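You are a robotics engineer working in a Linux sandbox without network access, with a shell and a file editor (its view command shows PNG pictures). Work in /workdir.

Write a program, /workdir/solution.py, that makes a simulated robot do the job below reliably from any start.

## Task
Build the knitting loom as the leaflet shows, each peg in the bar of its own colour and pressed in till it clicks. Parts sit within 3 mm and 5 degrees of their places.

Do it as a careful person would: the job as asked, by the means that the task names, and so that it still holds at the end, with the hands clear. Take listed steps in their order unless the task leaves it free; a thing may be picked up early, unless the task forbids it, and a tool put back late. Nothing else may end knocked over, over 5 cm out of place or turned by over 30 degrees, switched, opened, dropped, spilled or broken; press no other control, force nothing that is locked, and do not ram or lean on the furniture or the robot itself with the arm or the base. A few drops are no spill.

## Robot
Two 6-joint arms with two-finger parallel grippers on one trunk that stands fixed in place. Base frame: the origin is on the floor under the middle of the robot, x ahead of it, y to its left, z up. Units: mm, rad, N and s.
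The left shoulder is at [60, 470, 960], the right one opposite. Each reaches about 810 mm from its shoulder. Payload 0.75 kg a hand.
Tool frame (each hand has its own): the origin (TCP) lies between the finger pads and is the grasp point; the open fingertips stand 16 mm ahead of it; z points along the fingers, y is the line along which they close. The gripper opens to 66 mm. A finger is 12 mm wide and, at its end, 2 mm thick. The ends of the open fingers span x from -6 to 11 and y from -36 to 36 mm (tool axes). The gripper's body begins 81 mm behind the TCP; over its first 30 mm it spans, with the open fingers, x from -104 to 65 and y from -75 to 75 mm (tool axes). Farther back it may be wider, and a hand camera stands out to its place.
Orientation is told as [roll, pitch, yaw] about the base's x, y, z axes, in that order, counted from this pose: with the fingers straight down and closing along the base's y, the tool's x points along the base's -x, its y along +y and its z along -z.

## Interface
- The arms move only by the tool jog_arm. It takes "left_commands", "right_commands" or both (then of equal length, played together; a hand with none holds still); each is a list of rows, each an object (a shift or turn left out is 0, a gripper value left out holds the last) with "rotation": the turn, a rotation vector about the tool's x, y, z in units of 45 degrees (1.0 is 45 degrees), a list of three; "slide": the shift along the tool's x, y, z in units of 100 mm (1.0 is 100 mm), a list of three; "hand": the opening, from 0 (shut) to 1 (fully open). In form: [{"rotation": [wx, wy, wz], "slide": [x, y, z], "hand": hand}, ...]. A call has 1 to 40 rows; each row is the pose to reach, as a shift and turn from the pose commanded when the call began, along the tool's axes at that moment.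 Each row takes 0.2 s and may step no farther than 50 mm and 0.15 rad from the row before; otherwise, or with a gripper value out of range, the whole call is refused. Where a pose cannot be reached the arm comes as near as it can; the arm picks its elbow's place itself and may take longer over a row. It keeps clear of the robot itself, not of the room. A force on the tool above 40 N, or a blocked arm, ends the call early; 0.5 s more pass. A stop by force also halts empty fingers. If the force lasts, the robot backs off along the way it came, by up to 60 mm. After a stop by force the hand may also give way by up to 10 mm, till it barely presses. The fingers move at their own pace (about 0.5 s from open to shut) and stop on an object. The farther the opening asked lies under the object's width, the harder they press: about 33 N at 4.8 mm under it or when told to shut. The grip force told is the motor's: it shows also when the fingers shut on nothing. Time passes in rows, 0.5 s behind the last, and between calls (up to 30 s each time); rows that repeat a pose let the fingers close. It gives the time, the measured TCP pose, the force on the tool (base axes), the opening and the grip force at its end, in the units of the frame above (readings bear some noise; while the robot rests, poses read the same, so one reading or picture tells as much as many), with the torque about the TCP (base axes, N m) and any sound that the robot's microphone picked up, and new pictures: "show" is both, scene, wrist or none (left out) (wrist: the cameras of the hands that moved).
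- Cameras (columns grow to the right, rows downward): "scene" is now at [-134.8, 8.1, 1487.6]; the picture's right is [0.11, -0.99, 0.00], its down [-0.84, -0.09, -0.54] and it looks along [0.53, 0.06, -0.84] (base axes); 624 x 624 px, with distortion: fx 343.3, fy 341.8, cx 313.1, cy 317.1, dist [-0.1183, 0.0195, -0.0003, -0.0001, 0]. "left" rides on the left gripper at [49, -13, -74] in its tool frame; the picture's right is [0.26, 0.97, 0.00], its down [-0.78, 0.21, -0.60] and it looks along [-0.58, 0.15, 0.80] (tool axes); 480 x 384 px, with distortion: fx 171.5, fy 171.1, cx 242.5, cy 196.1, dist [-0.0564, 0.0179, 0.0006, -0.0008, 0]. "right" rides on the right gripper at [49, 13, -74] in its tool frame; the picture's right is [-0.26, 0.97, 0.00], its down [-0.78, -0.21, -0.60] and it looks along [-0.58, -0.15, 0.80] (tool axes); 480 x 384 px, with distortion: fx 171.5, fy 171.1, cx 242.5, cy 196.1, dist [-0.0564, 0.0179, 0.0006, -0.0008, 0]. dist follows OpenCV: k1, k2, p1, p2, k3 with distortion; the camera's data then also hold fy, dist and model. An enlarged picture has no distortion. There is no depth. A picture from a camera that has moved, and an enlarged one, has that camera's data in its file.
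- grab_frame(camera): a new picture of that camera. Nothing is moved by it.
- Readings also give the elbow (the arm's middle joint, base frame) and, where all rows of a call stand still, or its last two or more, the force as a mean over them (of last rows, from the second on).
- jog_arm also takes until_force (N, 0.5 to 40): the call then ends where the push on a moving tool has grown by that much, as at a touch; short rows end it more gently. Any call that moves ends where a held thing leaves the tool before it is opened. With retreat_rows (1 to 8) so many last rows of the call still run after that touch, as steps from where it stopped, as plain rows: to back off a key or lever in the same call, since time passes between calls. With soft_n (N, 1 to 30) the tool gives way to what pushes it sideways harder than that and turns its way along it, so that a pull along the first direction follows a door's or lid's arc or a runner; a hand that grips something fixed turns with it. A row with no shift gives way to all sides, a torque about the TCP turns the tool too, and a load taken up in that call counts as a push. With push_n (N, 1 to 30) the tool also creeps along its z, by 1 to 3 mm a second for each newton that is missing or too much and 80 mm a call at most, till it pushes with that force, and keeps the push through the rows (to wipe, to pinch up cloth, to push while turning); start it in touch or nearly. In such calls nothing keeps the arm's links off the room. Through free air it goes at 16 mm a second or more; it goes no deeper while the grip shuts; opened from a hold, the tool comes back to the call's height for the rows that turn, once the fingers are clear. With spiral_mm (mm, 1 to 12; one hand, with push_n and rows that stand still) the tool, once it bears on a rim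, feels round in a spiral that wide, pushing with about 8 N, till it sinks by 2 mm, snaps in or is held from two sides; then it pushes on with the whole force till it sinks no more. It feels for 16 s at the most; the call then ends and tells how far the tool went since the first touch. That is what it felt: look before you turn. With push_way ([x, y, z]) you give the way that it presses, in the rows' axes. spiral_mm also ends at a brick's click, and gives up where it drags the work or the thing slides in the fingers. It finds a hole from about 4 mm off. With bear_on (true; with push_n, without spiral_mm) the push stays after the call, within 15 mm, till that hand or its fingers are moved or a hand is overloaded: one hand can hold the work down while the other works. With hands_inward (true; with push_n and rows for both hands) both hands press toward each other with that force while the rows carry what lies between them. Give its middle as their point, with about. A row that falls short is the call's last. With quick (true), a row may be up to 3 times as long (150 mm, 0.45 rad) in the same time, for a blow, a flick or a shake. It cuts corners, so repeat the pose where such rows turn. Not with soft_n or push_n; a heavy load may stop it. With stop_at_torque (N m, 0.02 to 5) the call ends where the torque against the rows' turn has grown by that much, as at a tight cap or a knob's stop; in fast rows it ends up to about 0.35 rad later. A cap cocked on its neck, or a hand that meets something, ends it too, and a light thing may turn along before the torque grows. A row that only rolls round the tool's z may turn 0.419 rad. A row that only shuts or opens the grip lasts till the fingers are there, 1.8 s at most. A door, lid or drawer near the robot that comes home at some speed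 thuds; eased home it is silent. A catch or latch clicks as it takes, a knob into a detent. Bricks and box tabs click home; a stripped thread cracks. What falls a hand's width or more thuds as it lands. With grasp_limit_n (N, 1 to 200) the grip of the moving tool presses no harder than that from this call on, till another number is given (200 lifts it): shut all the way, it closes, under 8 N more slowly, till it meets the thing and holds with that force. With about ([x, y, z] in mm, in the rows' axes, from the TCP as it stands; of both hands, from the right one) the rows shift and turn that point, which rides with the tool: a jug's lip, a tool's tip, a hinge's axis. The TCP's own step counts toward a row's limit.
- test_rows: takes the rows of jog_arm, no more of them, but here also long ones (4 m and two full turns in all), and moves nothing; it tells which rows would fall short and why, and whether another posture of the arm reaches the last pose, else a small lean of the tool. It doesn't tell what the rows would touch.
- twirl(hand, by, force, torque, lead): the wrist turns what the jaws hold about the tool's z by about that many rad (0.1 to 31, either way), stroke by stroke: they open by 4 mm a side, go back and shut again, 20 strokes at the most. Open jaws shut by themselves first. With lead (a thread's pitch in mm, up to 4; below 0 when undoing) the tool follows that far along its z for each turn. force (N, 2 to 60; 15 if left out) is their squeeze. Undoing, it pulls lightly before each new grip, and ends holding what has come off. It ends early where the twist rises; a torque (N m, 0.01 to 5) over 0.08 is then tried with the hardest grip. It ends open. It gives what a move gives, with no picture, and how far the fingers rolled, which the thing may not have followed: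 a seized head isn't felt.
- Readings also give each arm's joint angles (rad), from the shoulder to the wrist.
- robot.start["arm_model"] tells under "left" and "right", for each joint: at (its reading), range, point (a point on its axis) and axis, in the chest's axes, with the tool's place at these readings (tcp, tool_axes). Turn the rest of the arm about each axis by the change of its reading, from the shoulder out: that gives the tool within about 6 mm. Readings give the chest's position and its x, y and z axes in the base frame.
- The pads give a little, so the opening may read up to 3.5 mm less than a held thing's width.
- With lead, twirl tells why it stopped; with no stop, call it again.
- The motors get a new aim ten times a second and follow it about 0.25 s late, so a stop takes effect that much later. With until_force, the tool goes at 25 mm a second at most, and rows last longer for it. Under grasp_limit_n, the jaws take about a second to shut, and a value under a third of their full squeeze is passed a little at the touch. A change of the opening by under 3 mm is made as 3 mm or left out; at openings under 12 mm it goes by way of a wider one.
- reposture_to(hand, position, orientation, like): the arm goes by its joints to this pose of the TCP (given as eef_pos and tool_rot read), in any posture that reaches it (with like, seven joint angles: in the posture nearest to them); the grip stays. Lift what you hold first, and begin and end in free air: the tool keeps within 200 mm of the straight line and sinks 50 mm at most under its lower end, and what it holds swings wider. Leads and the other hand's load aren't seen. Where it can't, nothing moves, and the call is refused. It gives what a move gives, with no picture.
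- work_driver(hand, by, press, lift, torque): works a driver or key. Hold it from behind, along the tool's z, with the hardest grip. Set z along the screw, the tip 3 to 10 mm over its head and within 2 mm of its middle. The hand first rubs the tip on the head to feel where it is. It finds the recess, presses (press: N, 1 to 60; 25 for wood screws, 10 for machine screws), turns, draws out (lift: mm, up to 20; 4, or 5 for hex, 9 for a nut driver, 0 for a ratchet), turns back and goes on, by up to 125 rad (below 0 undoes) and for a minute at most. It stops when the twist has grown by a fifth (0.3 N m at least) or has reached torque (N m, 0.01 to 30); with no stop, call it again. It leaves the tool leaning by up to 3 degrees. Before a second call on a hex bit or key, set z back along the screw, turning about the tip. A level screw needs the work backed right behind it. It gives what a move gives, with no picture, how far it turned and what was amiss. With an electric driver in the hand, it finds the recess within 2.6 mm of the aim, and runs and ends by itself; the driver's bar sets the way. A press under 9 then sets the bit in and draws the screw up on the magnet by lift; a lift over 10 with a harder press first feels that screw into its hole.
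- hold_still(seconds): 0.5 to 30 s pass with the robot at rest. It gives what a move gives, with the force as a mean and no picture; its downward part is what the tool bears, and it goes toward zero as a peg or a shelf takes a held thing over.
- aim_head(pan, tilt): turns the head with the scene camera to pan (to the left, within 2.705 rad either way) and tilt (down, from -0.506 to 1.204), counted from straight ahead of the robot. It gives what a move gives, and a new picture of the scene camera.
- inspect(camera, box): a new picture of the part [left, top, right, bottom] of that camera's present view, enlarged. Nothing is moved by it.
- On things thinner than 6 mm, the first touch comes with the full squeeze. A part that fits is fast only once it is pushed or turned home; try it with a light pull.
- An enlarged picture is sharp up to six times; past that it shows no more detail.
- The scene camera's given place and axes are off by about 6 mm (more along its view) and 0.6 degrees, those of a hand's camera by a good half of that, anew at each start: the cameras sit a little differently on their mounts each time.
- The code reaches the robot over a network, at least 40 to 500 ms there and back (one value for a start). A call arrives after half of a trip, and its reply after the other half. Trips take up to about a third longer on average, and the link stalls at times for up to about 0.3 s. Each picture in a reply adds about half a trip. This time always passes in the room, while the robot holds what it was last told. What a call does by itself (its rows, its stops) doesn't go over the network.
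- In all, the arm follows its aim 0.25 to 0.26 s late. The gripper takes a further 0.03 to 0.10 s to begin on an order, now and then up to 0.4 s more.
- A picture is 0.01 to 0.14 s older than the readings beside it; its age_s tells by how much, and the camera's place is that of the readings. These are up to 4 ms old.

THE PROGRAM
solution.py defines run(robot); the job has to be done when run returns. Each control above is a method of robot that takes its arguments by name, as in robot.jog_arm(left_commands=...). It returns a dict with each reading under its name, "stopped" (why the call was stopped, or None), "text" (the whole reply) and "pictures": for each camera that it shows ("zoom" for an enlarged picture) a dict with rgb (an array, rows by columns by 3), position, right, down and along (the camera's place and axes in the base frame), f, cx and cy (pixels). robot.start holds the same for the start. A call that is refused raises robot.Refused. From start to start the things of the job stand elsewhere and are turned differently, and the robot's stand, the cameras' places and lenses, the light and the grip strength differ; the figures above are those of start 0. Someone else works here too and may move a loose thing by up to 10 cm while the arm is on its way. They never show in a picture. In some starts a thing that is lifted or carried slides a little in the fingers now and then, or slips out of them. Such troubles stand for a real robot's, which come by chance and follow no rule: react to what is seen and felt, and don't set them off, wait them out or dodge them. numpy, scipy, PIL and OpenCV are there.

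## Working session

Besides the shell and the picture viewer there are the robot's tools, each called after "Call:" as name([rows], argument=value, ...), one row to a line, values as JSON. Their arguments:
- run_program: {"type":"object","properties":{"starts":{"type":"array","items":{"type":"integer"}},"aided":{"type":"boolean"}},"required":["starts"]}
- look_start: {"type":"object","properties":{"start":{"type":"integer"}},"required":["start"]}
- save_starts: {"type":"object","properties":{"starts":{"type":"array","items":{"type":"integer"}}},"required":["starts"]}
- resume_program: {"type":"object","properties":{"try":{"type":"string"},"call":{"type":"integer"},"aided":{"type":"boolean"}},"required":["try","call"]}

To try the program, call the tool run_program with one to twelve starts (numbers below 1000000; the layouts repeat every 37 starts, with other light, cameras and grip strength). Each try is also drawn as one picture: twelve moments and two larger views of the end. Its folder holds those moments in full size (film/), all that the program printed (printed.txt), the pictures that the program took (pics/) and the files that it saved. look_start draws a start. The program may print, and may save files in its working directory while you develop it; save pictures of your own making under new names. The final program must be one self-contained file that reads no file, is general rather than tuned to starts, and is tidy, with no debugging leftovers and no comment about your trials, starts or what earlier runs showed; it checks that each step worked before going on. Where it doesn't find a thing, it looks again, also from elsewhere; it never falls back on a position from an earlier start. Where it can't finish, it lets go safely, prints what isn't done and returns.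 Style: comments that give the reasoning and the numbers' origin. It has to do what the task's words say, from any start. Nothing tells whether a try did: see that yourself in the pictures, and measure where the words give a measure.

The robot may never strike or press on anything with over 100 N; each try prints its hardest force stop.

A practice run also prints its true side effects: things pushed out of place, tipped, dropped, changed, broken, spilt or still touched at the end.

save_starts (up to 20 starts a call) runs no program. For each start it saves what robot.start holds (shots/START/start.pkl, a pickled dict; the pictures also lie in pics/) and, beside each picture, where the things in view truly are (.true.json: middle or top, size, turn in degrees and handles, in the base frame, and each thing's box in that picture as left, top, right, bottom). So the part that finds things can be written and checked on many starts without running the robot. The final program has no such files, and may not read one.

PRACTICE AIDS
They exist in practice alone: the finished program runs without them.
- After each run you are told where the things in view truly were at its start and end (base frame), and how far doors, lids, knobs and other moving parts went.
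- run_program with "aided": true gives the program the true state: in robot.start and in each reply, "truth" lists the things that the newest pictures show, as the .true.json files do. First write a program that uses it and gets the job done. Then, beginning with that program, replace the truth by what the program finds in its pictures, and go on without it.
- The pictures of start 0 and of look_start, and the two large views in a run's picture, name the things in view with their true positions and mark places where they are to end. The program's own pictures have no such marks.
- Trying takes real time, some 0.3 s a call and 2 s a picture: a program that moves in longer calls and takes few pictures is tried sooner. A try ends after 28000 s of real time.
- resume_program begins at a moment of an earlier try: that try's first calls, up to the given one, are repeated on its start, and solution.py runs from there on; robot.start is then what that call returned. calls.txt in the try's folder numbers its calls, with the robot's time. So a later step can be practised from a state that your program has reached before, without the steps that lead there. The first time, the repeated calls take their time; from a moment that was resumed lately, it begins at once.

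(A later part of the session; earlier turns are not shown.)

```bash
cd /workdir && cat src/c_vision.py
```

```text
# ---------------------------------------------------------------- vision

def classify(image):
    """A colour label for each pixel; the table's greyish green stays 0."""
    hsv = cv2.cvtColor(cv2.GaussianBlur(image, (0, 0), 0.6) / 255, cv2.COLOR_RGB2HSV)
    hue, saturation, value = cv2.split(hsv)
    chroma = saturation * value
    labels = np.zeros(hue.shape, np.uint8)
    labels[(value < 0.3) & (chroma < 0.13)] = DARK
    for label, low, high, least_saturation, least_chroma in (
            (WOOD, 15, 48, 0.25, 0.12), (TEAL, 155, 205, 0.35, 0.1), (PINK, 308, 363, 0.2, 0.15),
            (YELLOW, 41, 68, 0.5, 0.2), (PURPLE, 245, 305, 0.35, 0.1)):
        labels[((hue - low) % 360 < high - low) & (saturation > least_saturation)
               & (chroma > least_chroma)] = label
    return labels


class View:
    """One picture with its lens; T is the camera's pose, as reported until it is set."""

    def __init__(self, picture, gain=1.0):
        self.image = (picture["rgb"] * gain).astype(np.float32)
        self.labels = classify(self.image)
        self.size = np.array(self.labels.shape[::-1])
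        self.focal = np.array([picture["f"], picture.get("fy", picture["f"])])
        self.middle = np.array([picture["cx"], picture["cy"]])
        self.distortion = picture.get("dist", np.zeros(5))
        self.T = from_axes([picture["right"], picture["down"], picture["along"]],
                           picture["position"])

    def project(self, points):
        """Pixels of points in the base frame; what is behind the camera lands outside."""
        local = apply(inverse(self.T), points)
        x, y = (local[..., i] / np.maximum(local[..., 2], 1e-3) for i in (0, 1))
        k1, k2, p1, p2 = self.distortion[:4]
        r2 = np.minimum(x * x + y * y, 4.0)
        k = 1 + k1 * r2 + k2 * r2 * r2
        bent = np.stack([x * k + 2 * p1 * x * y + p2 * (r2 + 2 * x * x),
                         y * k + 2 * p2 * x * y + p1 * (r2 + 2 * y * y)], -1)
        return np.where(local[..., 2:] > 20, bent * self.focal + self.middle, -1e3)

    def labels_at(self, pixels):
        """Outside the picture counts as DARK: hidden, like what is behind the robot."""
        return cv2.remap(self.labels, np.clip(pixels, -1e3, 1e4).astype(np.float32), None,
                         cv2.INTER_NEAREST, borderValue=DARK)


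def white_balance(view):
    """Gains that give the table one standard colour, whatever the light and the camera."""
    pixels = view.project(np.array([[(x, y, TABLE) for x in range(290, 680, 15)
                                     for y in range(-90, 220, 15)]]))
    column, row = pixels[view.labels_at(pixels) != DARK].round().astype(int).T
    if len(row) < 50:
        return np.ones(3)
    return np.array([160, 160, 140]) / np.median(view.image[row, column], 0)


def hidden_by(part, eye, points):
    centre, rays = apply(part.T, part.shape.centre) - eye, unit(points - eye)
    near = centre @ centre - (rays @ centre) ** 2 < part.shape.radius ** 2
    hidden = np.zeros(len(points), bool)
    if near.any():
        back = inverse(part.T)
        hidden[near] = part.shape.blocks_sight(apply(back, eye), apply(back, points[near]))
    return hidden


def find_edges(view, parts, screens, reach):
    """Seeks each visible point of the parts' outlines up to reach pixels across the outline.

    Gives the part's index, the point in its frame, the pixel found, the normal in the
    picture and whether an edge was found. Screens only hide things."""
    eye, rows = view.T[:3, 3], []
    for i, part in enumerate(parts):
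        edge = part.shape.outline(apply(inverse(part.T), eye))
        R = part.T[:3, :3]
        rows.append(np.c_[edge[:, :3], apply(part.T, edge[:, :3]), edge[:, 3:6] @ R.T,
                          edge[:, 6:9] @ R.T, edge[:, 9], np.full((len(edge), 2), (i, part.colour))])
    rows = np.vstack(rows)
    pixel = view.project(rows[:, 3:6])
    rows = rows[((pixel > 3) & (pixel < view.size - 4)).all(1) & ((rows[:, 12] == 0) | (reach <= 4))]
    local, point, tangent, out = np.split(rows[:, :12], 4, 1)
    rim, index, colour = rows[:, 12] > 0, rows[:, 13].astype(int), rows[:, 14]
    side = unit(np.cross(point - eye, tangent))
    side *= np.sign(dot(side, out))[:, None]
    # An outline does not show against a thing of the same colour just behind it.
    beside = point + side * np.linalg.norm(point - eye, axis=1)[:, None] * 1.5 / view.focal[0]
    keep = np.ones(len(rows), bool)
    for other in list(parts) + list(screens):
        keep[keep] = ~hidden_by(other, eye, point[keep])
        alike = keep & ~rim & (colour == other.colour)
        keep[alike] = ~hidden_by(other, eye, eye + 3 * (beside[alike] - eye))
    local, point, tangent, side, rim, index, colour = (
        a[keep] for a in (local, point, tangent, side, rim, index, colour))
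    pixel = view.project(point)
    if not keep.any():
        return index, local, pixel, pixel, rim
    normal = unit(view.project(point + 0.1 * tangent) - pixel)[:, ::-1] * (1, -1)
    normal *= np.sign(dot(normal, view.project(point + 0.1 * side) - pixel))[:, None]

    # Half-pixel samples across the outline, with 5 pixels to spare at both ends.
    offsets = np.arange(-reach - 5, reach + 5.1, 0.5)
    grid = (pixel[:, None] + offsets[:, None] * normal[:, None]).astype(np.float32)
    shades = cv2.remap(view.image, grid, None, cv2.INTER_CUBIC, borderMode=cv2.BORDER_REPLICATE)
    labels, offsets = view.labels_at(grid), offsets[10:-10]
    change = shades[:, 11:-9] - shades[:, 9:-11]
    light = change.mean(2)
    # Shadows change the light and not the hue, so hue weighs more; a hole is only darker.
    strength = np.where(rim[:, None], 1.7 * np.maximum(-light, 0),
                        np.sqrt(((change - light[..., None]) ** 2).sum(2) + 0.3 * light ** 2))
    own = labels == colour[:, None]
    inside = own[:, 7:-13] | own[:, 4:-16] | own[:, :-20]
    outside = rim[:, None] | ~own[:, 14:-6]
    peak = np.zeros_like(inside)
    peak[:, 1:-1] = (strength[:, 1:-1] >= strength[:, :-2]) & (strength[:, 1:-1] > strength[:, 2:])
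    score = (inside & outside & peak & (strength > 10)) * strength / (1 + (1.5 * offsets / reach) ** 2)
    row, best = np.arange(len(score)), np.clip(score.argmax(1), 1, len(offsets) - 2)
    before, at, after = (strength[row, best + k] for k in (-1, 0, 1))
    offset = offsets[best] + 0.25 * (before - after) / np.minimum(before - 2 * at + after, -1e-6)
    found = score[row, best] > 0
    offset *= found
    # Deep shade and the robot's black parts tell nothing; and where a finger begins just
    # beyond the edge, it may be the finger's own.
    keep = found | (colour == DARK) | (labels[:, labels.shape[1] // 2 - 2] != DARK)
    stride = 0.1 / dot(normal, view.project(point + 0.1 * side) - pixel)
    for screen in screens:
        keep &= ~hidden_by(screen, eye, point + side * (stride * (offset + 2))[:, None])
    return tuple(a[keep] for a in (index, local, pixel + offset[:, None] * normal, normal, found))


class Freedom:
    """Lets parts move together in a fit: along and about the axes of a frame that rides
    with the first of them, each with the spread that is to be expected (0: not at all)."""

    def __init__(self, members, spread, frame=None):
        self.members, self.spread, self.moved = members, np.array(spread, float), np.zeros(6)
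        self.anchor = np.eye(4) if frame is None else inverse(members[0].T) @ frame

    def slopes(self, points, gradients):
        frame = self.members[0].T @ self.anchor
        R, arms = frame[:3, :3], points - frame[:3, 3]
        return np.c_[gradients @ R, np.cross(arms, gradients) @ R] * self.spread

    def move(self, step):
        self.moved += step
        frame, step = self.members[0].T @ self.anchor, step * self.spread
        change = frame @ pose(turn(step[3:]), step[:3]) @ inverse(frame)
        for member in self.members:
            member.T = change @ member.T


def fit(view, parts, freedoms, reaches, screens=()):
    """Moves the parts till their outlines lie on the picture's edges, from coarse to fine."""
    for reach in reaches:
        index, local, pixel, normal, found = find_edges(view, parts, screens, reach)
        member = [np.array([part in freedom.members for part in parts])[index, None]
                  for freedom in freedoms]
        for softening in (2.0, 1.4, 1.0, None):
            T = np.array([part.T for part in parts])[index]
            points = np.einsum("nij,nj->ni", T[:, :3, :3], local) + T[:, :3, 3]
            shown = view.project(points)
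            miss = dot(shown - pixel, normal)
            if softening is None:
                break
            gradients = np.stack([dot(view.project(points + 0.01 * axis) - shown, normal) * 100
                                  for axis in np.eye(3)], 1)
            J = np.hstack([f.slopes(points, gradients) * m for f, m in zip(freedoms, member)])
            # Far misses are other edges and count little. Neighbouring points err alike,
            # so each is trusted a third as much as its scatter alone would say.
            scatter = max(0.25, reach / 6) * softening
            weight = found / (1 + (miss / scatter) ** 2) / (3 * scatter) ** 2
            step = -np.linalg.solve(J.T @ (J * weight[:, None]) + np.eye(J.shape[1]),
                                    J.T @ (weight * miss) + np.concatenate([f.moved for f in freedoms]))
            for freedom, piece in zip(freedoms, step.reshape(-1, 6)):
                freedom.move(piece)
    # A bar that has slid lengthwise still fits along its sides, so support is taken in the
    # direction of the picture where it is worst. A fit means within 1 pixel or 0.35 mm.
    fits = found & (abs(miss) < np.maximum(1.0, 0.35 * np.linalg.norm(gradients, axis=1)))
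    for i, part in enumerate(parts):
        shown, good = normal[index == i], normal[(index == i) & fits]
        part.seen = len(shown)
        part.support = np.linalg.eigvals(np.linalg.solve(shown.T @ shown + np.eye(2),
                                                         good.T @ good + 0.5 * np.eye(2))).real.min()


def rectangle(length, width, T=np.eye(4)):
    def beyond(u, v):
        local = apply(inverse(T), np.dstack([u, v, 0 * u]))
        return np.maximum(abs(local[..., 0]) - length / 2, abs(local[..., 1]) - width / 2)
    return beyond


def discs(centres, radius):
    return lambda u, v: np.min([np.hypot(u - x, v - y) for x, y in centres], 0) - radius


def search(view, layers, size, centre, radius, yaw=0.0):
    """Likeliest poses, within a quarter turn of yaw, of a thing on the table.

    Each layer is (colours, height, distance from a figure, gap): laid onto the plane at that
    height, the picture should show the colours in the figure and others from gap beyond
    it, which allows for side faces and camera error. What is hidden counts nothing."""
    cell = 2.0

    def grid(half):
        steps = np.arange(-(half // cell), half // cell + 1) * cell
        return np.meshgrid(steps, steps)

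    (x, y), (u, v) = grid(radius + size / 2), grid(size / 2 + 25)
    yaws = yaw + np.arange(-30, 30) * np.pi / 60
    scores = np.zeros((len(yaws),) + x.shape, np.float32)
    for colours, height, figure, gap in layers:
        labels = view.labels_at(view.project(np.dstack([x + centre[0], y + centre[1], 0 * x + height])))
        own = np.isin(labels, colours).astype(np.float32)
        other = (labels != DARK) - own
        for score, a in zip(scores, yaws):
            beyond = figure(u * np.cos(a) + v * np.sin(a), v * np.cos(a) - u * np.sin(a))
            core, ring = beyond < 0, (beyond > gap) & (beyond < gap + 12)
            core, ring = core / core.sum(), ring / ring.sum()
            score += (cv2.filter2D(own, -1, core - ring, borderType=cv2.BORDER_CONSTANT)
                      - 0.5 * cv2.filter2D(other, -1, core, borderType=cv2.BORDER_CONSTANT))
    best, way = scores.max(0), scores.argmax(0)
    best[np.hypot(x, y) > radius] = 0
    poses = []
    while len(poses) < 3 and best.max() > 0.15:
        at = np.unravel_index(best.argmax(), best.shape)
        poses.append(flat(x[at] + centre[0], y[at] + centre[1], yaws[way[at]]))
        best[np.hypot(x - x[at], y - y[at]) < 30] = 0
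    return poses
```

```bash
cd /workdir && cat src/d_hand.py
```

```text
# ---------------------------------------------------------------- one arm

FULL_OPENING = 66.0
JOINTS = [0, 1, 3, 4, 5, 6]         # the arm is told as seven joints; the third is fixed
STIFFNESS = np.array([60.0, 260.0, 380.0, 11.0, 180.0, 10.0])    # N m / rad, from pressing
WRIST = (0.0, 0.0, -200.0)          # the wrist's middle in the tool's frame
UPPER_ARM, FOREARM = 306.0, 300.0
STRETCH = 592.0                     # shoulder to wrist, at the most; the elbow is straight at 606


class Trouble(Exception):
    """A step did not go as it should."""


class Arm:
    """The arm's kinematics, from the model that the robot gives."""

    def __init__(self, start, side):
        model = start["arm_model"][side]
        chest = from_axes(start["chest axes"], start["chest position"])
        self.zero = np.array(model["at"])[JOINTS]
        self.points = apply(chest, np.array(model["point"])[JOINTS])
        self.axes = unit(np.array(model["axis"])[JOINTS]) @ chest[:3, :3].T
        self.tool = chest @ from_axes(model["tool_axes"], model["tcp"])
        self.shoulder = self.points[1]

    def forward(self, angles):
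        """The tool's pose and its Jacobian."""
        T, points, axes = np.eye(4), [], []
        for point, axis, angle in zip(self.points, self.axes, angles - self.zero):
            points.append(apply(T, point))
            axes.append(T[:3, :3] @ axis)
            R = turn(axis * angle)
            T = T @ pose(R, point - R @ point)
        T = T @ self.tool
        return T, np.c_[np.cross(axes, T[:3, 3] - points), axes].T

    def solve(self, T, angles):
        """Joint angles for a pose, near the given ones."""
        scale = np.repeat([1.0, 200.0], 3)
        for _ in range(40):
            reached, J = self.forward(angles)
            miss, J = difference(T, reached) * scale, J * scale[:, None]
            if np.linalg.norm(miss) < 0.01:
                break
            step = np.linalg.solve(J.T @ J + 0.5 * np.eye(6), J.T @ miss)
            angles = angles + step * min(1, 0.3 / abs(step).max())
        return angles

    def strain(self, T):
        """How awkward a pose is. With the elbow or the wrist nearly straight, small errors
        swing the joints widely; the tool's roll ends half a turn from straight ahead."""
        line = apply(T, WRIST) - self.shoulder
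        span, out = np.linalg.norm(line), unit(line * (1, 1, 0))
        if span > STRETCH or abs(self.roll(T)) > 2.0:
            return np.inf
        upper = np.arcsin(line[2] / span) + np.arccos(
            (UPPER_ARM ** 2 + span ** 2 - FOREARM ** 2) / (2 * UPPER_ARM * span))
        elbow = self.shoulder + UPPER_ARM * (out * np.cos(upper) + UP * np.sin(upper))
        bend = np.arccos(T[:3, 2] @ unit(apply(T, WRIST) - elbow))
        # On the left, the upper arm reaches over the leaflet: it is 265 mm high, and with
        # its near corner 240 mm from the shoulder the arm clears it by 10 mm at 0.3 rad.
        too_low = max(0.3 - upper, 0) * (elbow[1] > 280)
        return (max(span - 515, 0) / 35) ** 2 + (max(0.45 - bend, 0) / 0.15) ** 2 + (too_low / 0.012) ** 2

    def roll(self, T):
        """The tool's heading, counted from the arm's own."""
        return wrap(heading(np.cross(T[:3, 1], UP)) - heading(T[:3, 3] - self.shoulder))

    def drawn_in(self, T):
        """The pose, shifted towards the shoulder as far as is needed to reach it."""
        line = apply(T, WRIST) - self.shoulder
        excess = np.hypot(*line[:2]) - np.sqrt(STRETCH ** 2 - line[2] ** 2)
        return shift(-max(excess, 0) * unit(line * (1, 1, 0))) @ T


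class Hand:
    """Keeps three poses of the tool apart: the command, the reading and the true one."""

    def __init__(self, robot, side):
        self.robot, self.side, self.arm = robot, side, Arm(robot.start, side)
        self.note(robot.start)
        self.command, self.order = self.reading.copy(), FULL_OPENING
        self.error = np.zeros(6)    # from the reading to the true pose, found in pictures
        self.lag = np.r_[-7 * UP, 0, 0, 0]      # from the reading to the command, after coming down
        self.last_place = np.zeros(3)           # where that was
        self.wide = View(robot.start["pictures"][side])
        self.told_camera = inverse(self.reading) @ self.wide.T
        self.camera, self.gain = self.told_camera.copy(), np.ones(3)
        self.slack = 0.04           # the shoulder's lag going down less that going up
        self.held, self.grip = None, None       # a part, and its pose in the tool's frame

    @property
    def pose(self):
        return nudged(self.reading, self.error)

    def note(self, reply):
        roll, pitch, yaw = reply[self.side + "_tool_rot"]
        self.reading = pose(turn([0, 0, yaw]) @ turn([0, pitch, 0]) @ turn([roll, 0, 0])
                            @ FINGERS_DOWN, reply[self.side + "_eef_pos"])
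        self.angles = np.array(reply[self.side + "_joint angles"])[JOINTS]
        self.force = np.array(reply[self.side + "_contact_force"])
        self.opening = reply[self.side + "_width"]

    def fingers(self):
        return Part(FingerShape(self.opening), self.pose)

    def look(self, points=None):
        """A picture of the hand's camera; with points, enlarged to just hold them."""
        if points is None:
            reply, name = self.robot.grab_frame(camera=self.side), self.side
        else:
            self.wide.T = self.pose @ self.camera
            box = box_around(self.wide, points)
            reply, name = self.robot.inspect(camera=self.side, box=box), "zoom"
        view = View(reply["pictures"][name], self.gain)
        self.reading = view.T @ inverse(self.told_camera)   # steadier than the pose told
        view.T = self.pose @ self.camera
        return view

    def find_fingers(self):
        """The camera sits some mm off its told place; the fingertips show by how much."""
        view, fingers = self.look(), self.fingers()
        fit(view, [fingers], [Freedom([fingers], [5, 5, 5, 0, 0, 0])], (16, 12, 8, 4, 3, 2))
        if fingers.support < 0.6:
            return False
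        self.camera, self.gain = inverse(fingers.T) @ view.T, self.gain * white_balance(view)
        return True

    def send(self, commands, opening=None, speed=30.0, may_stop=False):
        """Plays straight lines through the commands, speed mm a row; gives what was heard."""
        self.order = self.order if opening is None else opening
        poses, last, heard = [], self.command, ""
        for command in commands:
            change = difference(command, last)
            count = int(max(np.linalg.norm(change[:3]) / speed, np.linalg.norm(change[3:]) / 0.12)) + 1
            poses += [nudged(last, change * (i + 1) / count) for i in range(count)]
            last = command
        for first in range(0, len(poses), 40):
            rows, back = [], inverse(self.command)
            for T in poses[first:first + 40]:
                rows.append({"slide": ((back @ T)[:3, 3] / 100).tolist(),
                             "rotation": (turn_vector(back @ T).round(7) / (np.pi / 4)).tolist(),
                             "hand": self.order / FULL_OPENING})
            reply = self.robot.jog_arm(**{self.side + "_commands": rows})
            self.note(reply)
            heard += str(reply.get("heard", ""))
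            self.command = self.reading.copy() if reply["stopped"] else T
            if reply["stopped"] and not may_stop:
                raise Trouble(reply["stopped"])
            if reply["stopped"]:
                break
        return heard

    def set_opening(self, opening):
        self.send([self.command] * 4, opening)

    def command_for(self, T):
        return nudged(nudged(T, -self.error), self.lag)

    def strain(self, T):
        return self.arm.strain(self.command_for(T))

    def with_joints(self, command, *change):
        """The command with the aims of its first joints changed."""
        change = np.pad(change, (0, 6 - len(change)))
        return self.arm.forward(self.arm.solve(command, self.angles) + change)[0]

    def shoulder_lag(self):
        return (self.arm.solve(self.command, self.angles) - self.arm.solve(self.reading, self.angles))[1]

    def travel(self, *poses, opening=None):
        """Through free air. The aim lies higher by the shoulder's slack, so that the hand
        never sags under these poses, and a wide turn goes by way of straight ahead."""
        commands, last = [], self.command
        for T in poses:
            command = self.command_for(T)
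            reach = (command[:3, 3] - self.arm.shoulder) * (1, 1, 0)
            command = self.arm.drawn_in(shift(self.slack * np.linalg.norm(reach) * UP) @ command)
            if abs(self.arm.roll(command) - self.arm.roll(last)) > 2.0:
                middle = (command[:3, 3] + last[:3, 3]) / 2
                commands.append(self.arm.drawn_in(
                    pose(tool_turn(heading(middle - self.arm.shoulder), 0.2), middle)))
            commands.append(command)
            last = command
        self.send(commands, opening)

    def come_down_to(self, T, straight=0.0):
        """Friction leaves each joint trailing its aim. Backing each of the big ones off by
        more than its slack first (some 45 mm up and 8 aside) makes that lag repeat to about
        0.4 mm. The first and last straight mm of the way are plumb."""
        command = self.command_for(T)
        top = shift(straight * UP) @ command
        away = apply(self.with_joints(top, 0.014, -self.slack - 0.02, -0.035), WRIST) - apply(top, WRIST)
        way = [shift(share * away) @ top for share in (1, 1, 1, 0.7, 0.45, 0.25, 0.12, 0.04, 0)]
        if straight:
            way += [shift(z * UP) @ command for z in np.linspace(straight, 0, int(straight // 4) + 2)[1:]]
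        if self.pose[2, 3] < T[2, 3] + straight / 2:
            way.insert(0, shift(straight * UP) @ self.with_joints(self.command, 0, -self.slack))
        self.send(way, speed=25.0)
        # At a new place the lag is taken as found; at the same one it is averaged.
        share = 0.6 if np.linalg.norm(T[:3, 3] - self.last_place) < 25 else 1.0
        self.lag += share * (difference(self.command, self.reading) - self.lag)
        self.last_place = T[:3, 3]

    def lower(self, distance):
        return self.send([shift(-distance * UP) @ self.command], speed=3.0)

    def rise(self, height):
        """Straight up. The shoulder's slack is taken up first: while it sticks, the wrist
        alone would follow and drag the fingers several mm sideways."""
        going_down, taut = self.shoulder_lag(), self.with_joints(self.command, 0, -self.slack)
        self.send([taut] + [shift(z * UP) @ taut for z in (3, 7, 12, 18) if z < height]
                  + [self.arm.drawn_in(shift(height * UP) @ taut)], speed=20.0)
        self.slack += np.clip(going_down - self.shoulder_lag() - self.slack, -0.01, 0.01) / 2

    def press(self, command, force, point):
        """Presses straight down at point: each joint's aim is set ahead by its share of the
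        load. Merely aiming lower would push outward just as hard."""
        load = np.r_[-force * UP, np.cross(point - self.pose[:3, 3], -force * UP)]
        loaded = self.with_joints(command, *(load @ self.arm.forward(self.angles)[1] / 1000 / STIFFNESS))
        return self.send([loaded] * 3, speed=4.0, may_stop=True)


def box_around(view, points, margin=8):
    """A box of the picture's own shape around these points, enlarging six times at most."""
    pixels = np.clip(view.project(np.array(points)), 0, view.size)
    low, high = pixels.min(0) - margin, pixels.max(0) + margin
    size = view.size * np.clip(((high - low) / view.size).max(), 1 / 6, 1)
    corner = np.clip((low + high - size) / 2, 0, view.size - size)
    return np.r_[corner, corner + size].round().astype(int).tolist()


def about_pads(R):
    """A turn about the fingertips' pads, in the tool's frame."""
    return pose(R, PAD - R @ PAD)
```

```bash
cd /workdir && cat src/e_bench.py
```

```text
# ---------------------------------------------------------------- what lies where

# Search reaches in pixels, and the spread of the camera's pose (mm, rad), by how much is known.
FIRST_LOOK = (36, 26, 18, 12, 8, 4, 2), 15.0, 0.06
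AFTER_TRAVEL = (20, 12, 8, 4, 2), 5.0, 0.025
CLOSE_LOOK = (12, 7, 4, 2), 1.5, 0.006
WORK_PLACE = (460, 70), 290         # middle and radius of what the two arms reach of the table


class Head:
    """The scene camera, aimed at the work place."""
    held = None

    def __init__(self, robot):
        self.robot, self.error = robot, np.zeros(6)
        self.reading = shift(450, 50, TABLE)    # its errors are reckoned about this point

    @property
    def pose(self):
        return nudged(self.reading, self.error)

    def aim(self, pan):
        self.wide = View(self.robot.aim_head(pan=pan, tilt=0.9)["pictures"]["scene"])
        self.gain = white_balance(self.wide)

    def look(self, points):
        reply = self.robot.inspect(camera="scene", box=box_around(self.wide, points))
        view = View(reply["pictures"]["zoom"], self.gain)
        view.T = self.pose @ inverse(self.reading) @ view.T
        return view


class Bench:
    """The parts as last seen, kept up to date from every picture."""

    def __init__(self):
        self.bars, self.rack, self.pegs, self.hands = {}, None, [], []
        self.table = None

    @property
    def parts(self):
        return [part for part in (*self.bars.values(), self.rack, *self.pegs) if part]

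    def standing(self):
        return [part for part in self.parts if all(part is not hand.held for hand in self.hands)]

    def group(self, root):
        return [root] + [part for part in self.standing() if part.root is root and part is not root]

    def match(self, eye, view, focus, look):
        """Fits the camera and the parts to a picture. Nothing is changed unless all parts in
        focus are found; other things that don't fit keep their places."""
        reaches, distance, angle = look
        world, standing, spread = Part(None, np.eye(4)), self.standing(), np.repeat([distance, angle], 3)
        if not isinstance(eye, Head):
            # Far things are seen too coarsely to tell where the hand is.
            near = {part.root for part in standing
                    if part in focus or np.hypot(*(part.middle - eye.pose[:3, 3])[:2]) < 100}
            standing = [part for part in standing if part.root in near]
            spread *= 1.0 if any(part in focus for part in standing) else 0.05
        freedoms = [Freedom([world] + standing, spread, shift(eye.pose[:3, 3]))]
        roots = [part for part in standing if not part.host]
        for root in roots:
            freedoms.append(Freedom(self.group(root), [2, 2, 0, 0, 0, 0.025], shift(root.middle)))
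        for part in standing:
            if part in self.pegs and part in focus:
                freedoms.append(Freedom([part], [0.4, 0.4, 1.5, 0.02, 0.02, 0]))
            elif part in self.bars.values() and (part.host or part.root is part and any(
                    bar.host is part for bar in self.bars.values())):
                play = [0.4, 0.4, 0, 0, 0, 0.006]       # of a bar in its notches
                freedoms.append(Freedom([part] + [p for p in self.pegs if p.host is part], play))
        parts, screens = list(standing), [] if isinstance(eye, Head) else [eye.fingers()]
        if eye.held:
            # Between the pads a part can slide and swivel, but hardly move across them.
            eye.held.T = eye.pose @ eye.grip
            parts.append(eye.held)
            give = np.array([1, 0.3, 1, 0.015, 0.04, 0.015]) * distance ** 0.5
            freedoms.append(Freedom([eye.held], give, eye.pose @ shift(PAD)))
        before = {part: part.T for part in parts}
        fit(view, parts, freedoms, reaches, screens)
        back = inverse(world.T)
        found = all(part.shows for part in focus)
        for part in parts:
            part.T = back @ part.T if found else before[part]
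        if not found:
            return False
        for root in roots:
            members = self.group(root)
            if sum(part.seen for part in members if part.support > GOOD) < 25:
                for part in members:
                    part.T = before[part]
        eye.error, view.T = difference(back @ eye.pose, eye.reading), back @ view.T
        if eye.held:
            eye.grip = inverse(eye.pose) @ eye.held.T
        return True

    def seek(self, view, root, centre, radius, screens=()):
        """Searches the picture for a thing that is not where it was, and moves it there."""
        members, back = self.group(root), inverse(root.T)
        if root is self.rack:
            slots = [(back @ peg.T)[:2, 3] for peg in members[1:]]
            layers = [([WOOD, *NAMES], TABLE + RACK_HEIGHT, rectangle(RACK_LENGTH, RACK_WIDTH), 8)]
            layers += [(list(NAMES), TABLE + 48, discs(slots, 6), 4)] if slots else []
        else:
            layers = [([bar.colour], TABLE + 10, rectangle(BAR_LENGTH, BAR_WIDTH, back @ bar.T), 8)
                      for bar in members if bar not in self.pegs]
        size = BAR_LENGTH if len(members) == 1 and root is not self.rack else 240
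        offsets, best = [back @ part.T for part in members], (GOOD, [part.T for part in members], False)
        for T in search(view, layers, size, centre, radius, heading(root.T[:3, 0])):
            for part, offset in zip(members, offsets):
                part.T = T @ offset
            fit(view, members, [Freedom(members, [8, 8, 3, 0.03, 0.03, 0.1])], (12, 8, 4, 2), screens)
            if root.seen >= 60 and root.support > best[0]:
                level = flat(*root.T[:2, 3], heading(root.T[:3, 0]))
                best = root.support, [level @ offset for offset in offsets], True
        for part, T in zip(members, best[1]):
            part.T = T
        return best[2]

    def seek_held(self, hand, view, grips):
        """Tries these poses of the held part in the fingers, and keeps the one that fits."""
        part, best = hand.held, (0.0, hand.grip)
        for grip in grips:
            part.T = hand.pose @ grip
            give = Freedom([part], [4, 1, 4, 0.08, 0.15, 0.08], hand.pose @ shift(PAD))
            fit(view, [part], [give], FIRST_LOOK[0][1:], [hand.fingers()])
            if part.shows and part.support > best[0]:
                best = part.support, inverse(hand.pose) @ part.T
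            if best[0] > 0.85:
                break
        hand.grip = best[1]
        part.T = hand.pose @ hand.grip

    def observe(self, hand, focus, close=None, look=AFTER_TRAVEL):
        """Finds the parts in focus, and the one in the hand, in the hand's camera: in an
        enlarged picture about the points close, after a wide one where that is needed."""
        focus = list(focus) + ([hand.held] if hand.held else [])
        if close is not None and self.match(hand, hand.look(close), focus, CLOSE_LOOK):
            return
        view = hand.look()
        if not (self.match(hand, view, focus, look) or self.match(hand, view, focus, FIRST_LOOK)):
            missing = {part.root for part in focus if not part.shows}
            for root in missing - {hand.held}:
                self.seek(view, root, root.middle, 140, [hand.fingers()])
            if hand.held in missing:
                self.seek_held(hand, view, [about_pads(turn([0, swivel, 0])) @ hand.grip
                                            for swivel in (0, -0.25, 0.25, -0.5, 0.5)])
            if not self.match(hand, view, focus, AFTER_TRAVEL):
                raise Trouble("cannot make out the " + " and the ".join(
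                    part.name for part in focus if not part.shows))
        if close is not None:
            self.match(hand, hand.look(close), focus, CLOSE_LOOK)

    def discover(self, view):
        """The first finding of the bars, the rack and the colours of its pegs."""
        self.bars = {colour: Part(bar_shape(colour), flat(0, 0, 0)) for colour in NAMES}
        self.rack = Part(rack_shape(), flat(0, 0, 0))
        self.pegs = [Part(PegShape(), self.rack.T @ slot, self.rack) for slot in SLOTS]
        if not all(self.seek(view, part, *WORK_PLACE) for part in self.parts if not part.host):
            return False
        head = np.array([[(x, y, z) for x in (-3, 0, 3) for y in (-3, 0, 3) for z in (36, 42, 47)]])
        for peg in self.pegs:
            labels = view.labels_at(view.project(apply(peg.T, head)))
            peg.colour = max(NAMES, key=lambda colour: (labels == colour).sum())
        return [sum(peg.colour == colour for peg in self.pegs) for colour in NAMES] == [4, 4, 2, 2]

    def map_table(self, view):
        """How far each spot of the table is from its edge, the leaflet or another toy. Bare
        table has the table's colour and no sharp edges, but for the parts and their shadows."""
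        x, y = np.meshgrid(np.arange(150, 800, 4.0), np.arange(-250, 450, 4.0), indexing="ij")
        spots, smooth = np.dstack([x, y, 0 * x + TABLE]), cv2.GaussianBlur(view.image, (0, 0), 1.2)
        slope = cv2.dilate(np.hypot(*np.gradient(smooth.mean(2))), np.ones((5, 5)))
        red, green, blue, slope = cv2.split(cv2.remap(
            np.dstack([smooth, slope]), view.project(spots).astype(np.float32), None, cv2.INTER_LINEAR))
        covered = np.any([hidden_by(part, view.T[:3, 3], spots.reshape(-1, 3)) for part in self.parts], 0)
        from_parts = 4 * cv2.distanceTransform(np.uint8(~covered).reshape(x.shape), cv2.DIST_L2, 5)
        plain = (np.maximum(abs(red - green), abs(blue - 0.87 * green)) < 0.12 * green) & (green > 50)
        bare = np.uint8((plain | (from_parts < 13)) & ((slope < 5) | (from_parts < 28)))
        patches = cv2.connectedComponents(bare, connectivity=4)[1]
        bare = np.pad(np.uint8(patches == np.bincount(patches[bare > 0]).argmax()), 1)
        _, specks, sizes, _ = cv2.connectedComponentsWithStats(1 - bare)
        bare |= sizes[specks, cv2.CC_STAT_AREA] < 25
        inside, outside = (cv2.distanceTransform(mask, cv2.DIST_L2, 5) for mask in (bare, 1 - bare))
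        self.table = 4 * (inside - outside)[1:-1, 1:-1]

    def room_on_table(self, points):
        cell = np.clip((points[..., :2] - (150, -250)) // 4, 0, np.array(self.table.shape) - 1).astype(int)
        return self.table[cell[..., 0], cell[..., 1]]

    def room(self, points, ignore=()):
        """The least distance of the points from the table, the parts and the leaflet, which
        rises 1.5 mm for each mm behind the left border of the bare table."""
        height, left = points[:, 2] - TABLE, (points[:, 0] > 290) & (points[:, 1] > 100)
        behind = np.maximum(-self.room_on_table(points), 0) * left
        least = (height - 1.5 * behind - 8 * (behind > 0)).min()
        for part in self.standing():
            near = np.linalg.norm(points - part.middle, axis=1) < part.shape.radius + 10
            if part not in ignore and near.any():
                least = min(least, part.distance(points[near]).min())
        return least

    def height_over(self, start, end, width):
        """The top of whatever stands within width of the straight way from start to end."""
        way = np.linspace(start, end, 20) * (1, 1, 0)
        tops = [part.middle[2] + part.shape.centre[2] + 2 for part in self.standing()
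                if part.distance(way + UP * part.middle[2]).min() < width]
        return max(tops, default=TABLE)
```

```bash
cd /workdir && cat src/f_plan.py src/g_build.py
```

```text
# ---------------------------------------------------------------- planning
# The leaflet, seen from above: teal and pink lie 90 mm apart, and with teal on the left
# (+y), yellow crosses them at the near end and purple at the far one.

HALF = SPAN / 2
PLACES = {TEAL: shift(0, HALF, 0), PINK: shift(0, -HALF, 0),
          YELLOW: pose(turn(UP * np.pi / 2), (-HALF, 0, 0)),
          PURPLE: pose(turn(UP * np.pi / 2), (HALF, 0, 0))}
# Its panels 4 to 6, as (the peg's colour, the bar on top there, x, y).
PEG_PANELS = (
    [(colour, bar, x, y) for colour, y in ((PINK, -HALF), (TEAL, HALF))
     for bar, x in ((YELLOW, -HALF), (PURPLE, HALF))],
    [(colour, colour, x, y) for colour, y in ((PINK, -HALF), (TEAL, HALF)) for x in HOLES[1:3]],
    [(colour, colour, x, y) for colour, x in ((PURPLE, HALF), (YELLOW, -HALF)) for y in HOLES[1:3]])
HALF_TURN = pose(turn(UP * np.pi))
NOTCHES = np.array([(-HALF, 0, BAR_HEIGHT / 2), (HALF, 0, BAR_HEIGHT / 2)])
BAR_OPENING = 32.0                          # 6 mm beside a bar
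PEG_OPENING, PEG_RELEASE = 21.0, 17.5       # 4 and 2 mm beside a peg's head
FINGERS_AT_BAR = FingerShape(BAR_OPENING).surface()
FINGERS_AT_PEG = FingerShape(PEG_OPENING).surface()
FINGERS_AT_HOLE = np.vstack([FingerShape(opening).surface() for opening in (8.6, PEG_RELEASE)])
FINGERS_WIDE = FingerShape(FULL_OPENING).surface()
# What a bar takes up of the table, with the open fingers at its middle.
FOOTPRINT = np.array([(x, y, 9) for x in np.linspace(-66, 66, 9) for y in (-10, 10)]
                     + [(x, y, 9) for x in (-8, 8) for y in (-22, 22)], float)


def crowding(room):
    """Cost of passing this close to something; the hand arrives within about 1.5 mm."""
    return (max(4.0 - room, 0) / 1.2) ** 2


def beyond(poses, hand, radius, scale):
    """Cost of lying farther than radius from the hand's shoulder."""
    reach = np.linalg.norm(poses[:, :2, 3] - hand.arm.shoulder[:2], axis=1)
    return (np.maximum(reach - radius, 0) / scale) ** 2


def spots(bench, footprint, yaws):
    """Poses on a grid at which the footprint lies well on the bare table and clear of the
    rack, with its points for each."""
    poses = np.array([flat(x, y, yaw) for x in range(280, 640, 12) for y in range(-80, 320, 12)
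                      for yaw in yaws])
    points = np.einsum("nij,kj->nki", poses[:, :3, :3], footprint) + poses[:, None, :3, 3]
    fine = (bench.room_on_table(points).min(1) > 18) & (bench.rack.distance(points).min(1) > 22)
    # The leaflet rises on the left; the gripper's body clears it where the bars lie.
    fine &= poses[:, 1, 3] < max(bar.middle[1] for bar in bench.bars.values()) + 35
    if not fine.any():
        raise Trouble("no free place on the table")
    return poses[fine], points[fine]


def choose_site(bench):
    """Where to build: near the shoulder of the arm that reaches the rack, and square to it,
    as the fingers then pass between the pegs. Bars that lie there must be moved first."""
    footprint = np.vstack([apply(place, FOOTPRINT) for place in PLACES.values()])
    poses, points = spots(bench, footprint, np.arange(-4, 5) * 0.15)
    hand = min(bench.hands, key=lambda hand: max(
        np.linalg.norm(peg.middle - hand.arm.shoulder) for peg in bench.pegs))
    askew = heading(poses[:, :3, 0].T) - heading((poses[:, :3, 3] - hand.arm.shoulder).T)
    cost = beyond(poses, hand, 540, 45) + beyond(poses, bench.hands[0], 500, 30)
    cost += (wrap(askew, np.pi / 2) / 0.4) ** 2
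    cost += (np.maximum(40 - bench.room_on_table(points).min(1), 0) / 25) ** 2
    for i, colour in enumerate(PLACES):
        if i:
            cost += bench.bars[colour].distance(points[:, :i * len(FOOTPRINT)]).min(1) < 12
    return poses[cost.argmin()]


def bar_landing(bench, hand, bar, grasp, place):
    """A bar is the same from both ends: (cost, the half turn or none) for laying it down."""
    def cost(flip):
        turned = wrap(heading((place @ flip)[:3, 0]) - heading(bar.T[:3, 0]))
        room = bench.room(apply(place @ flip @ grasp, FINGERS_AT_BAR), [bar])
        return hand.strain(place @ flip @ grasp) + (turned / 1.2) ** 2 + crowding(room + 1)
    return min(((cost(flip), flip) for flip in (np.eye(4), HALF_TURN)), key=lambda option: option[0])


def choose_aside(bench, hand, site):
    """A free place for the held bar: close by, off the site and easy to reach again."""
    bar = hand.held
    poses, points = spots(bench, FOOTPRINT, heading(bar.T[:3, 0]) + np.arange(-3, 4) * 0.45)
    others = [other for other in bench.bars.values() if other is not bar]
    others += [Part(bar.shape, site @ place) for place in PLACES.values()]
    room = np.min([other.distance(points).min(1) for other in others], 0)
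    cost = (np.maximum(22 - room, 0) / 4) ** 2 + np.linalg.norm(poses[:, :3, 3] - bar.middle, axis=1) / 100
    cost += abs(wrap(heading(poses[:, :3, 0].T) - heading(bar.T[:3, 0]))) + beyond(poses, hand, 530, 25)
    likely = cost.argsort()[:80]
    return poses[min(likely, key=lambda i: cost[i] + bar_landing(
        bench, hand, bar, inverse(hand.grip), poses[i])[0])]


def bar_grasp(yaw, pitch, roll, along, fingers):
    """The tool in a bar's frame, the fingers astride it and their tips 4 mm above the table."""
    R = turn(UP * yaw) @ turn([roll, 0, 0]) @ tool_turn(0, pitch)
    T = pose(R, (along, 0, 0) - R @ (PAD + (6 * pitch, 0, 0)))
    return shift((4 - apply(T, fingers)[:, 2].min()) * UP) @ T


def choose_bar_grasp(bench, bar, place):
    """(hand, grasp, is it square). From straight above where the arm reaches, else leaning
    along the bar. A bar that is too far for that is pinched askew, which turns it towards
    the arm; such a grip serves only to fetch it nearer."""
    best = np.inf, None, None, None
    for skew, roll, pitch, along, hand, way in product(
            (0, -0.3, 0.3, -0.55, 0.55, -0.8, 0.8), (0, -0.1, 0.1), (0, 0.15, 0.3, 0.45, 0.58, 0.7),
            (0, -12, 12, -25, 25), bench.hands, (0, np.pi)):
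        square = not (skew or roll or abs(along) > 12 or pitch > 0.5)
        cost = (pitch / 0.3) ** 2 + (skew / 0.45) ** 2 + (roll / 0.1) ** 2 + (along / 20) ** 2
        cost += 0 if square else 5
        if cost < best[0]:
            fingers = FINGERS_AT_BAR if square else FINGERS_WIDE
            grasp = bar_grasp(way + skew, pitch, roll, along, fingers)
            cost += hand.strain(bar.T @ grasp)
        if cost < best[0]:
            cost += crowding(bench.room(apply(bar.T @ grasp, fingers)) + 1)
            if square and place is not None:
                cost += bar_landing(bench, hand, bar, grasp, place)[0]
        if cost < best[0]:
            best = cost, hand, grasp, square
    if best[1] is None:
        raise Trouble(f"the {bar.name} is out of reach")
    return best[1:]


def peg_grasp(at, yaw, tilt):
    """The tool at a peg that stands with its tip at this point. The pads take the shaft
    just under the head, and the tilt lets the camera see the pin."""
    R = tool_turn(yaw, tilt)
    return pose(R, at + 35.5 * UP - R @ (4.0, 0.0, 6.0))


def choose_yaw(bench, hand, tool_at, at, peg, fingers):
    """(cost, yaw) for the pose tool_at(yaw) at a peg's place: room for the fingers, a free
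    view of the place, and as nearly in the arm's own plane as that allows."""
    best, ahead = (np.inf, None), heading(at - hand.arm.shoulder)
    near = [other for other in bench.pegs if other is not peg and np.linalg.norm(other.T[:3, 3] - at) < 80]
    for off in sorted(np.arange(-10, 11) * 0.09, key=abs):
        T = tool_at(ahead + off)
        cost = (off / 0.45) ** 2 + hand.strain(T)
        if cost < best[0]:
            eye, points = (T @ hand.camera)[:3, 3], at + np.outer((15, 20, 25), UP)
            cost += 0.3 * sum(hidden_by(other, eye, points).sum() for other in near)
            cost += crowding(bench.room(apply(T, fingers), [peg]))
            best = min(best, (cost, ahead + off))
    return best


def choose_peg(bench, colour, hole, busy):
    """(hand, peg, (yaw, tilt)) for filling a hole. The tilt taken at the rack stays at the
    hole, and the hand that is at work is preferred."""
    best = np.inf, None, None, None
    for hand, tilt in product(bench.hands, (0.55, 0.45, 0.65, 0.35, 0.72)):
        there = ((tilt - 0.52) / 0.15) ** 2 + 1.5 * (hand is not busy)
        if there < best[0]:
            there += choose_yaw(bench, hand, lambda yaw: peg_grasp(hole, yaw, tilt), hole, None,
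                                FINGERS_AT_HOLE)[0]
        for peg in bench.pegs:
            if peg.colour == colour and peg.host is bench.rack and there < best[0]:
                at = peg.T[:3, 3]
                cost, yaw = choose_yaw(bench, hand, lambda yaw: peg_grasp(at, yaw, tilt), at, peg,
                                       FINGERS_AT_PEG)
                if there + cost < best[0]:
                    best = there + cost, hand, peg, (yaw, tilt)
    if best[1] is None:
        raise Trouble(f"no {NAMES[colour]} peg within reach")
    return best[1:]


# ---------------------------------------------------------------- the job

def around(point, reach, low, high):
    """Corners of a box for an enlarged picture."""
    return point + np.array(list(product((-reach, reach), (-reach, reach), (low, high))))


class Moved(Trouble):
    """A thing was found in another place than planned for."""


class Builder:
    def __init__(self, robot):
        self.bench, self.head = Bench(), Head(robot)
        self.hands = self.bench.hands = [Hand(robot, side) for side in ("left", "right")]
        self.site, self.busy = None, None
        self.joined, self.clicked = [], {}      # the bars' colours; the pegs by their holes

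    def holder(self):
        return next((hand for hand in self.hands if hand.held), None)

    # ------------------------------------------------------------ moving

    def park(self, hand):
        """High and to the side: out of the head camera's view and of the other arm's way."""
        rest = pose(FINGERS_DOWN, (230, np.sign(hand.arm.shoulder[1]) * 330, 1130))
        if np.linalg.norm(hand.pose[:3, 3] - rest[:3, 3]) > 60:
            hand.travel(shift(max(900 - hand.pose[2, 3], 0) * UP) @ hand.pose, rest)

    def move_over(self, hand, goal, opening=None):
        """To above the goal, low but clear of all that stands on the way."""
        if self.busy not in (hand, None):
            self.park(self.busy)
        self.busy = hand
        start, end = hand.pose, shift(45 * UP) @ goal
        hanging = 45 if hand.held in self.bench.pegs else 25
        safe = self.bench.height_over(start[:3, 3], end[:3, 3], 90) + hanging + 12
        hand.travel(*[shift(max(safe - T[2, 3], 0) * UP) @ T for T in (start, end)], opening=opening)

    def miss(self, hand, goal):
        """(sideways, height, angle) by which the hand, or what it holds, is off its goal."""
        points = [PAD]
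        if hand.held:
            points = apply(hand.grip, [(0, 0, 0)] if hand.held in self.bench.pegs else NOTCHES)
        off = apply(hand.pose, points) - apply(goal, points)
        return (np.hypot(*off.T[:2]).max(), off[:, 2].max(),
                np.linalg.norm(difference(hand.pose, goal)[3:]))

    def settle(self, hand, goal, height, tolerance, look, straight=0.0):
        """Comes down to a height over goal() and looks, till the hand stands plumb over it."""
        for attempt in range(8):
            hand.come_down_to(shift(height * UP) @ goal(), straight)
            look()
            sideways, above, angle = self.miss(hand, goal())
            allowed = tolerance * (1 + 0.12 * attempt)
            if sideways < allowed and abs(above - height) < 2 + allowed and angle < 0.03 + allowed / 100:
                return above
        raise Trouble("the hand does not settle")

    def find_again(self, hand, part, focus):
        """The first look on arrival. A grasp that was chosen for another place is void."""
        before = part.T
        self.bench.observe(hand, focus)
        change = difference(part.T, before)
        if np.linalg.norm(change[:3]) > 15 or abs(change[5]) > 0.2 and part not in self.bench.pegs:
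            raise Moved()

    def take(self, hand, part, least, most):
        hand.set_opening(0)
        if not least < hand.opening < most:
            raise Trouble(f"no grip on the {part.name}")
        hand.held, hand.grip, part.host = part, inverse(hand.pose) @ part.T, None

    def let_go(self, hand, opening, T, host=None):
        hand.set_opening(opening)
        hand.held.T, hand.held.host, hand.held = T, host, None

    # ------------------------------------------------------------ looking round

    def survey(self):
        for hand in self.hands:
            self.park(hand)
        for pan in (0.1, -0.1, 0.3):
            self.head.aim(pan)
            view = self.head.look([(x, y, TABLE) for x in (230, 720) for y in (-170, 330)])
            if self.bench.discover(view) and self.bench.match(self.head, view, [], AFTER_TRAVEL):
                self.bench.map_table(view)
                return
        raise Trouble("cannot find the parts")

    # ------------------------------------------------------------ the bars

    def place_of(self, colour):
        """Teal sets where the loom is. The cross bars go where the notches really are."""
        bars = self.bench.bars
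        self.follow_teal()
        if colour in (TEAL, PINK):
            return self.site @ PLACES[colour]
        ends = [min(apply(bars[under].T, NOTCHES),
                    key=lambda notch: np.linalg.norm(notch - (self.site @ PLACES[colour])[:3, 3]))
                for under in (PINK, TEAL)]
        return flat(*np.mean(ends, 0)[:2], heading(ends[1] - ends[0]))

    def off_place(self, colour):
        there, here = (apply(T, NOTCHES) for T in (self.place_of(colour), self.bench.bars[colour].T))
        return min(np.linalg.norm(there - ends, axis=1).max() for ends in (here, here[::-1]))

    def follow_teal(self):
        if self.joined:
            teal = self.bench.bars[TEAL].T
            teal = teal if teal[:3, 0] @ self.site[:3, 0] > 0 else teal @ HALF_TURN
            self.site = teal @ inverse(PLACES[TEAL])

    def pick_bar(self, bar, place):
        """Gives the hand, and whether its grip is square enough for laying the bar exactly."""
        hand, grasp, square = choose_bar_grasp(self.bench, bar, place)
        self.move_over(hand, bar.T @ grasp, BAR_OPENING if square else FULL_OPENING)
        self.find_again(hand, bar, [bar])
        look = lambda: self.bench.observe(hand, [bar], look=CLOSE_LOOK)
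        hand.lower(self.settle(hand, lambda: bar.T @ grasp, 22, 2.0, look))
        look()
        self.take(hand, bar, 15, 34)
        hand.rise(35)
        # The pads centre the bar and turn it square to themselves, or part of the way.
        across = hand.grip[:3, 1] * np.sign(hand.grip[1, 1])
        askew = unit(np.cross(across, (0, 1, 0))) * np.arccos(min(across[1], 1))
        grips = [about_pads(turn(askew * share)) @ hand.grip for share in (1, 0.7, 0.4, 0)]
        self.bench.seek_held(hand, hand.look(), grips)
        return hand, square

    def lay_bar(self, hand, place, guides, tolerance):
        """Lays the held bar at place(), which is reckoned from the guides."""
        bar = hand.held
        flip = bar_landing(self.bench, hand, bar, inverse(hand.grip), place())[1]
        goal = lambda: place() @ flip @ inverse(hand.grip)
        # The fingers hide all but the guide that lies under the camera.
        eye = (goal() @ hand.camera)[:3, 3]
        focus = sorted(guides, key=lambda guide: np.linalg.norm(guide.middle - eye))[:1]
        look = lambda: self.bench.observe(hand, focus, look=CLOSE_LOOK)
        self.move_over(hand, goal())
        self.bench.observe(hand, focus)
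        crossing = len(guides) > 1
        self.settle(hand, goal, 24 if crossing else 15, 2.0 if crossing else 4.0, look)
        for _ in range(4):
            # The notches begin to engage 9 mm above the table.
            above = self.settle(hand, goal, 12.5 if crossing else 3.5, tolerance, look, 10 * crossing)
            hand.lower(above + 2)
            look()
            sideways, above, _ = self.miss(hand, goal())
            if crossing and above > 1.5:
                seat = hand.command
                hand.press(seat, 6, bar.middle)
                hand.send([seat] * 2)
                look()
                sideways, above, _ = self.miss(hand, goal())
            if not guides or above < 2.5 and (crossing or sideways < 1.5 * tolerance):
                self.let_go(hand, BAR_OPENING, flat(*bar.T[:2, 3], heading(bar.T[:3, 0])))
                hand.rise(60)
                self.bench.observe(hand, focus + [bar])
                return
            hand.rise(15)
        raise Trouble(f"the {bar.name} does not go into its place")

    def add_bar(self, colour):
        """One move towards having this bar in its place; notes it as joined once it is."""
        bars, hand, square = self.bench.bars, self.holder(), True
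        bar, guides = bars[colour], [bars[guide] for guide in self.joined[:2]]
        if not hand and self.off_place(colour) < (1.3 if guides else 6.0):
            bar.host = guides[0] if guides else None
            self.joined.append(colour)
            return
        footprint = apply(self.place_of(colour), FOOTPRINT)
        in_the_way = [other for other in bars.values() if other is not bar
                      and other.colour not in self.joined and other.distance(footprint).min() < 12]
        if not hand:
            hand, square = (self.pick_bar(in_the_way[0], None) if in_the_way
                            else self.pick_bar(bar, self.place_of(colour)))
        if hand.held is bar and square and not in_the_way:
            self.lay_bar(hand, lambda: self.place_of(colour), guides, 0.7 if guides else 2.0)
        else:
            aside = choose_aside(self.bench, hand, self.site)
            self.lay_bar(hand, lambda: aside, [], 3.0)

    # ------------------------------------------------------------ the pegs

    def seat(self, hole):
        """Where the tip of a peg is when it is home in this hole."""
        self.follow_teal()
        tips = apply(self.bench.bars[hole[1]].T, [(x, 0, BAR_HEIGHT - PIN) for x in HOLES])
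        return tips[np.linalg.norm(tips - apply(self.site, (*hole[2:], 0)), axis=1).argmin()]

    def pick_peg(self, hole):
        hand, peg, (yaw, tilt) = choose_peg(self.bench, hole[0], self.seat(hole), self.busy)
        goal = lambda: peg_grasp(peg.T[:3, 3], yaw, tilt)
        look = lambda: self.bench.observe(hand, [peg], around(peg.T[:3, 3], 30, 14, 55))
        self.move_over(hand, goal(), PEG_OPENING)
        self.find_again(hand, peg, [peg, self.bench.rack])
        hand.lower(self.settle(hand, goal, 26, 1.2, look))
        look()
        self.take(hand, peg, 6, 13)
        hand.grip[1, 3] -= apply(hand.grip, 35 * UP)[1]
        hand.rise(50)
        self.bench.observe(hand, [], around(apply(hand.pose @ hand.grip, (0, 0, 0)), 15, 0, 50))
        return hand

    def set_peg(self, hand, hole):
        peg, bar = hand.held, self.bench.bars[hole[1]]

        def tool_at(yaw):
            """The tool when the peg, as it now sits in the fingers, stands in its hole."""
            axis = hand.grip[:3, 2]
            R = tool_turn(yaw, np.arctan2(-axis[0], -axis[2]))
            R = turn(np.cross(R @ axis, UP)) @ R
            return pose(R, self.seat(hole) - R @ hand.grip[:3, 3])
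        yaw = choose_yaw(self.bench, hand, tool_at, self.seat(hole), peg, FINGERS_AT_HOLE)[1]
        goal = lambda: tool_at(yaw)
        close = lambda: around(self.seat(hole), 28, 5, 50)
        look = lambda: self.bench.observe(hand, [bar], close())
        self.move_over(hand, shift(PIN * UP) @ goal())
        self.bench.observe(hand, [bar])
        self.settle(hand, goal, PIN + 18, 4.0, look)
        for _ in range(5):
            above = self.settle(hand, goal, PIN + 4, 0.65, look, 12)
            seat = shift(-above * UP) @ hand.command
            heard = hand.lower(above - 5)
            self.bench.match(hand, hand.look(close()), [bar], CLOSE_LOOK)
            if self.miss(hand, goal())[1] < PIN - 2:
                break
            hand.rise(15)
        else:
            raise Trouble(f"the {peg.name} does not find its hole")
        for force in (16, 23, 30):
            if "snap" not in heard:
                heard += hand.press(seat, force, self.seat(hole))
        hand.send([seat] * 3, speed=10.0)
        self.let_go(hand, PEG_RELEASE, shift(self.seat(hole)), bar)
        self.bench.observe(hand, [peg, bar], close())
        hand.rise(45)
        if "snap" in heard:
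            self.clicked[hole] = peg
        else:
            raise Trouble("no click")

    def step(self):
        """Does the next thing that the leaflet asks for; False when nothing is left."""
        for colour in PLACES:
            if colour not in self.joined:
                self.add_bar(colour)
                return True
        for panel in PEG_PANELS:
            holes = [hole for hole in panel if hole not in self.clicked]
            if holes:
                # The far ones first, so that no peg stands between the camera and a hole.
                hole = max(holes, key=lambda hole: np.linalg.norm(self.seat(hole) - self.hands[1].arm.shoulder))
                self.set_peg(self.holder() or self.pick_peg(hole), hole)
                return True
        return False

    def build(self):
        for hand in self.hands:
            self.park(hand)
            hand.find_fingers()
        self.survey()
        self.site = choose_site(self.bench)
        self.work()

    def work(self):
        for _ in range(40):
            try:
                if not self.step():
                    break
            except Moved:
                pass
        for hand in self.hands:
            self.park(hand)


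def run(robot):
    Builder(robot).build()
```

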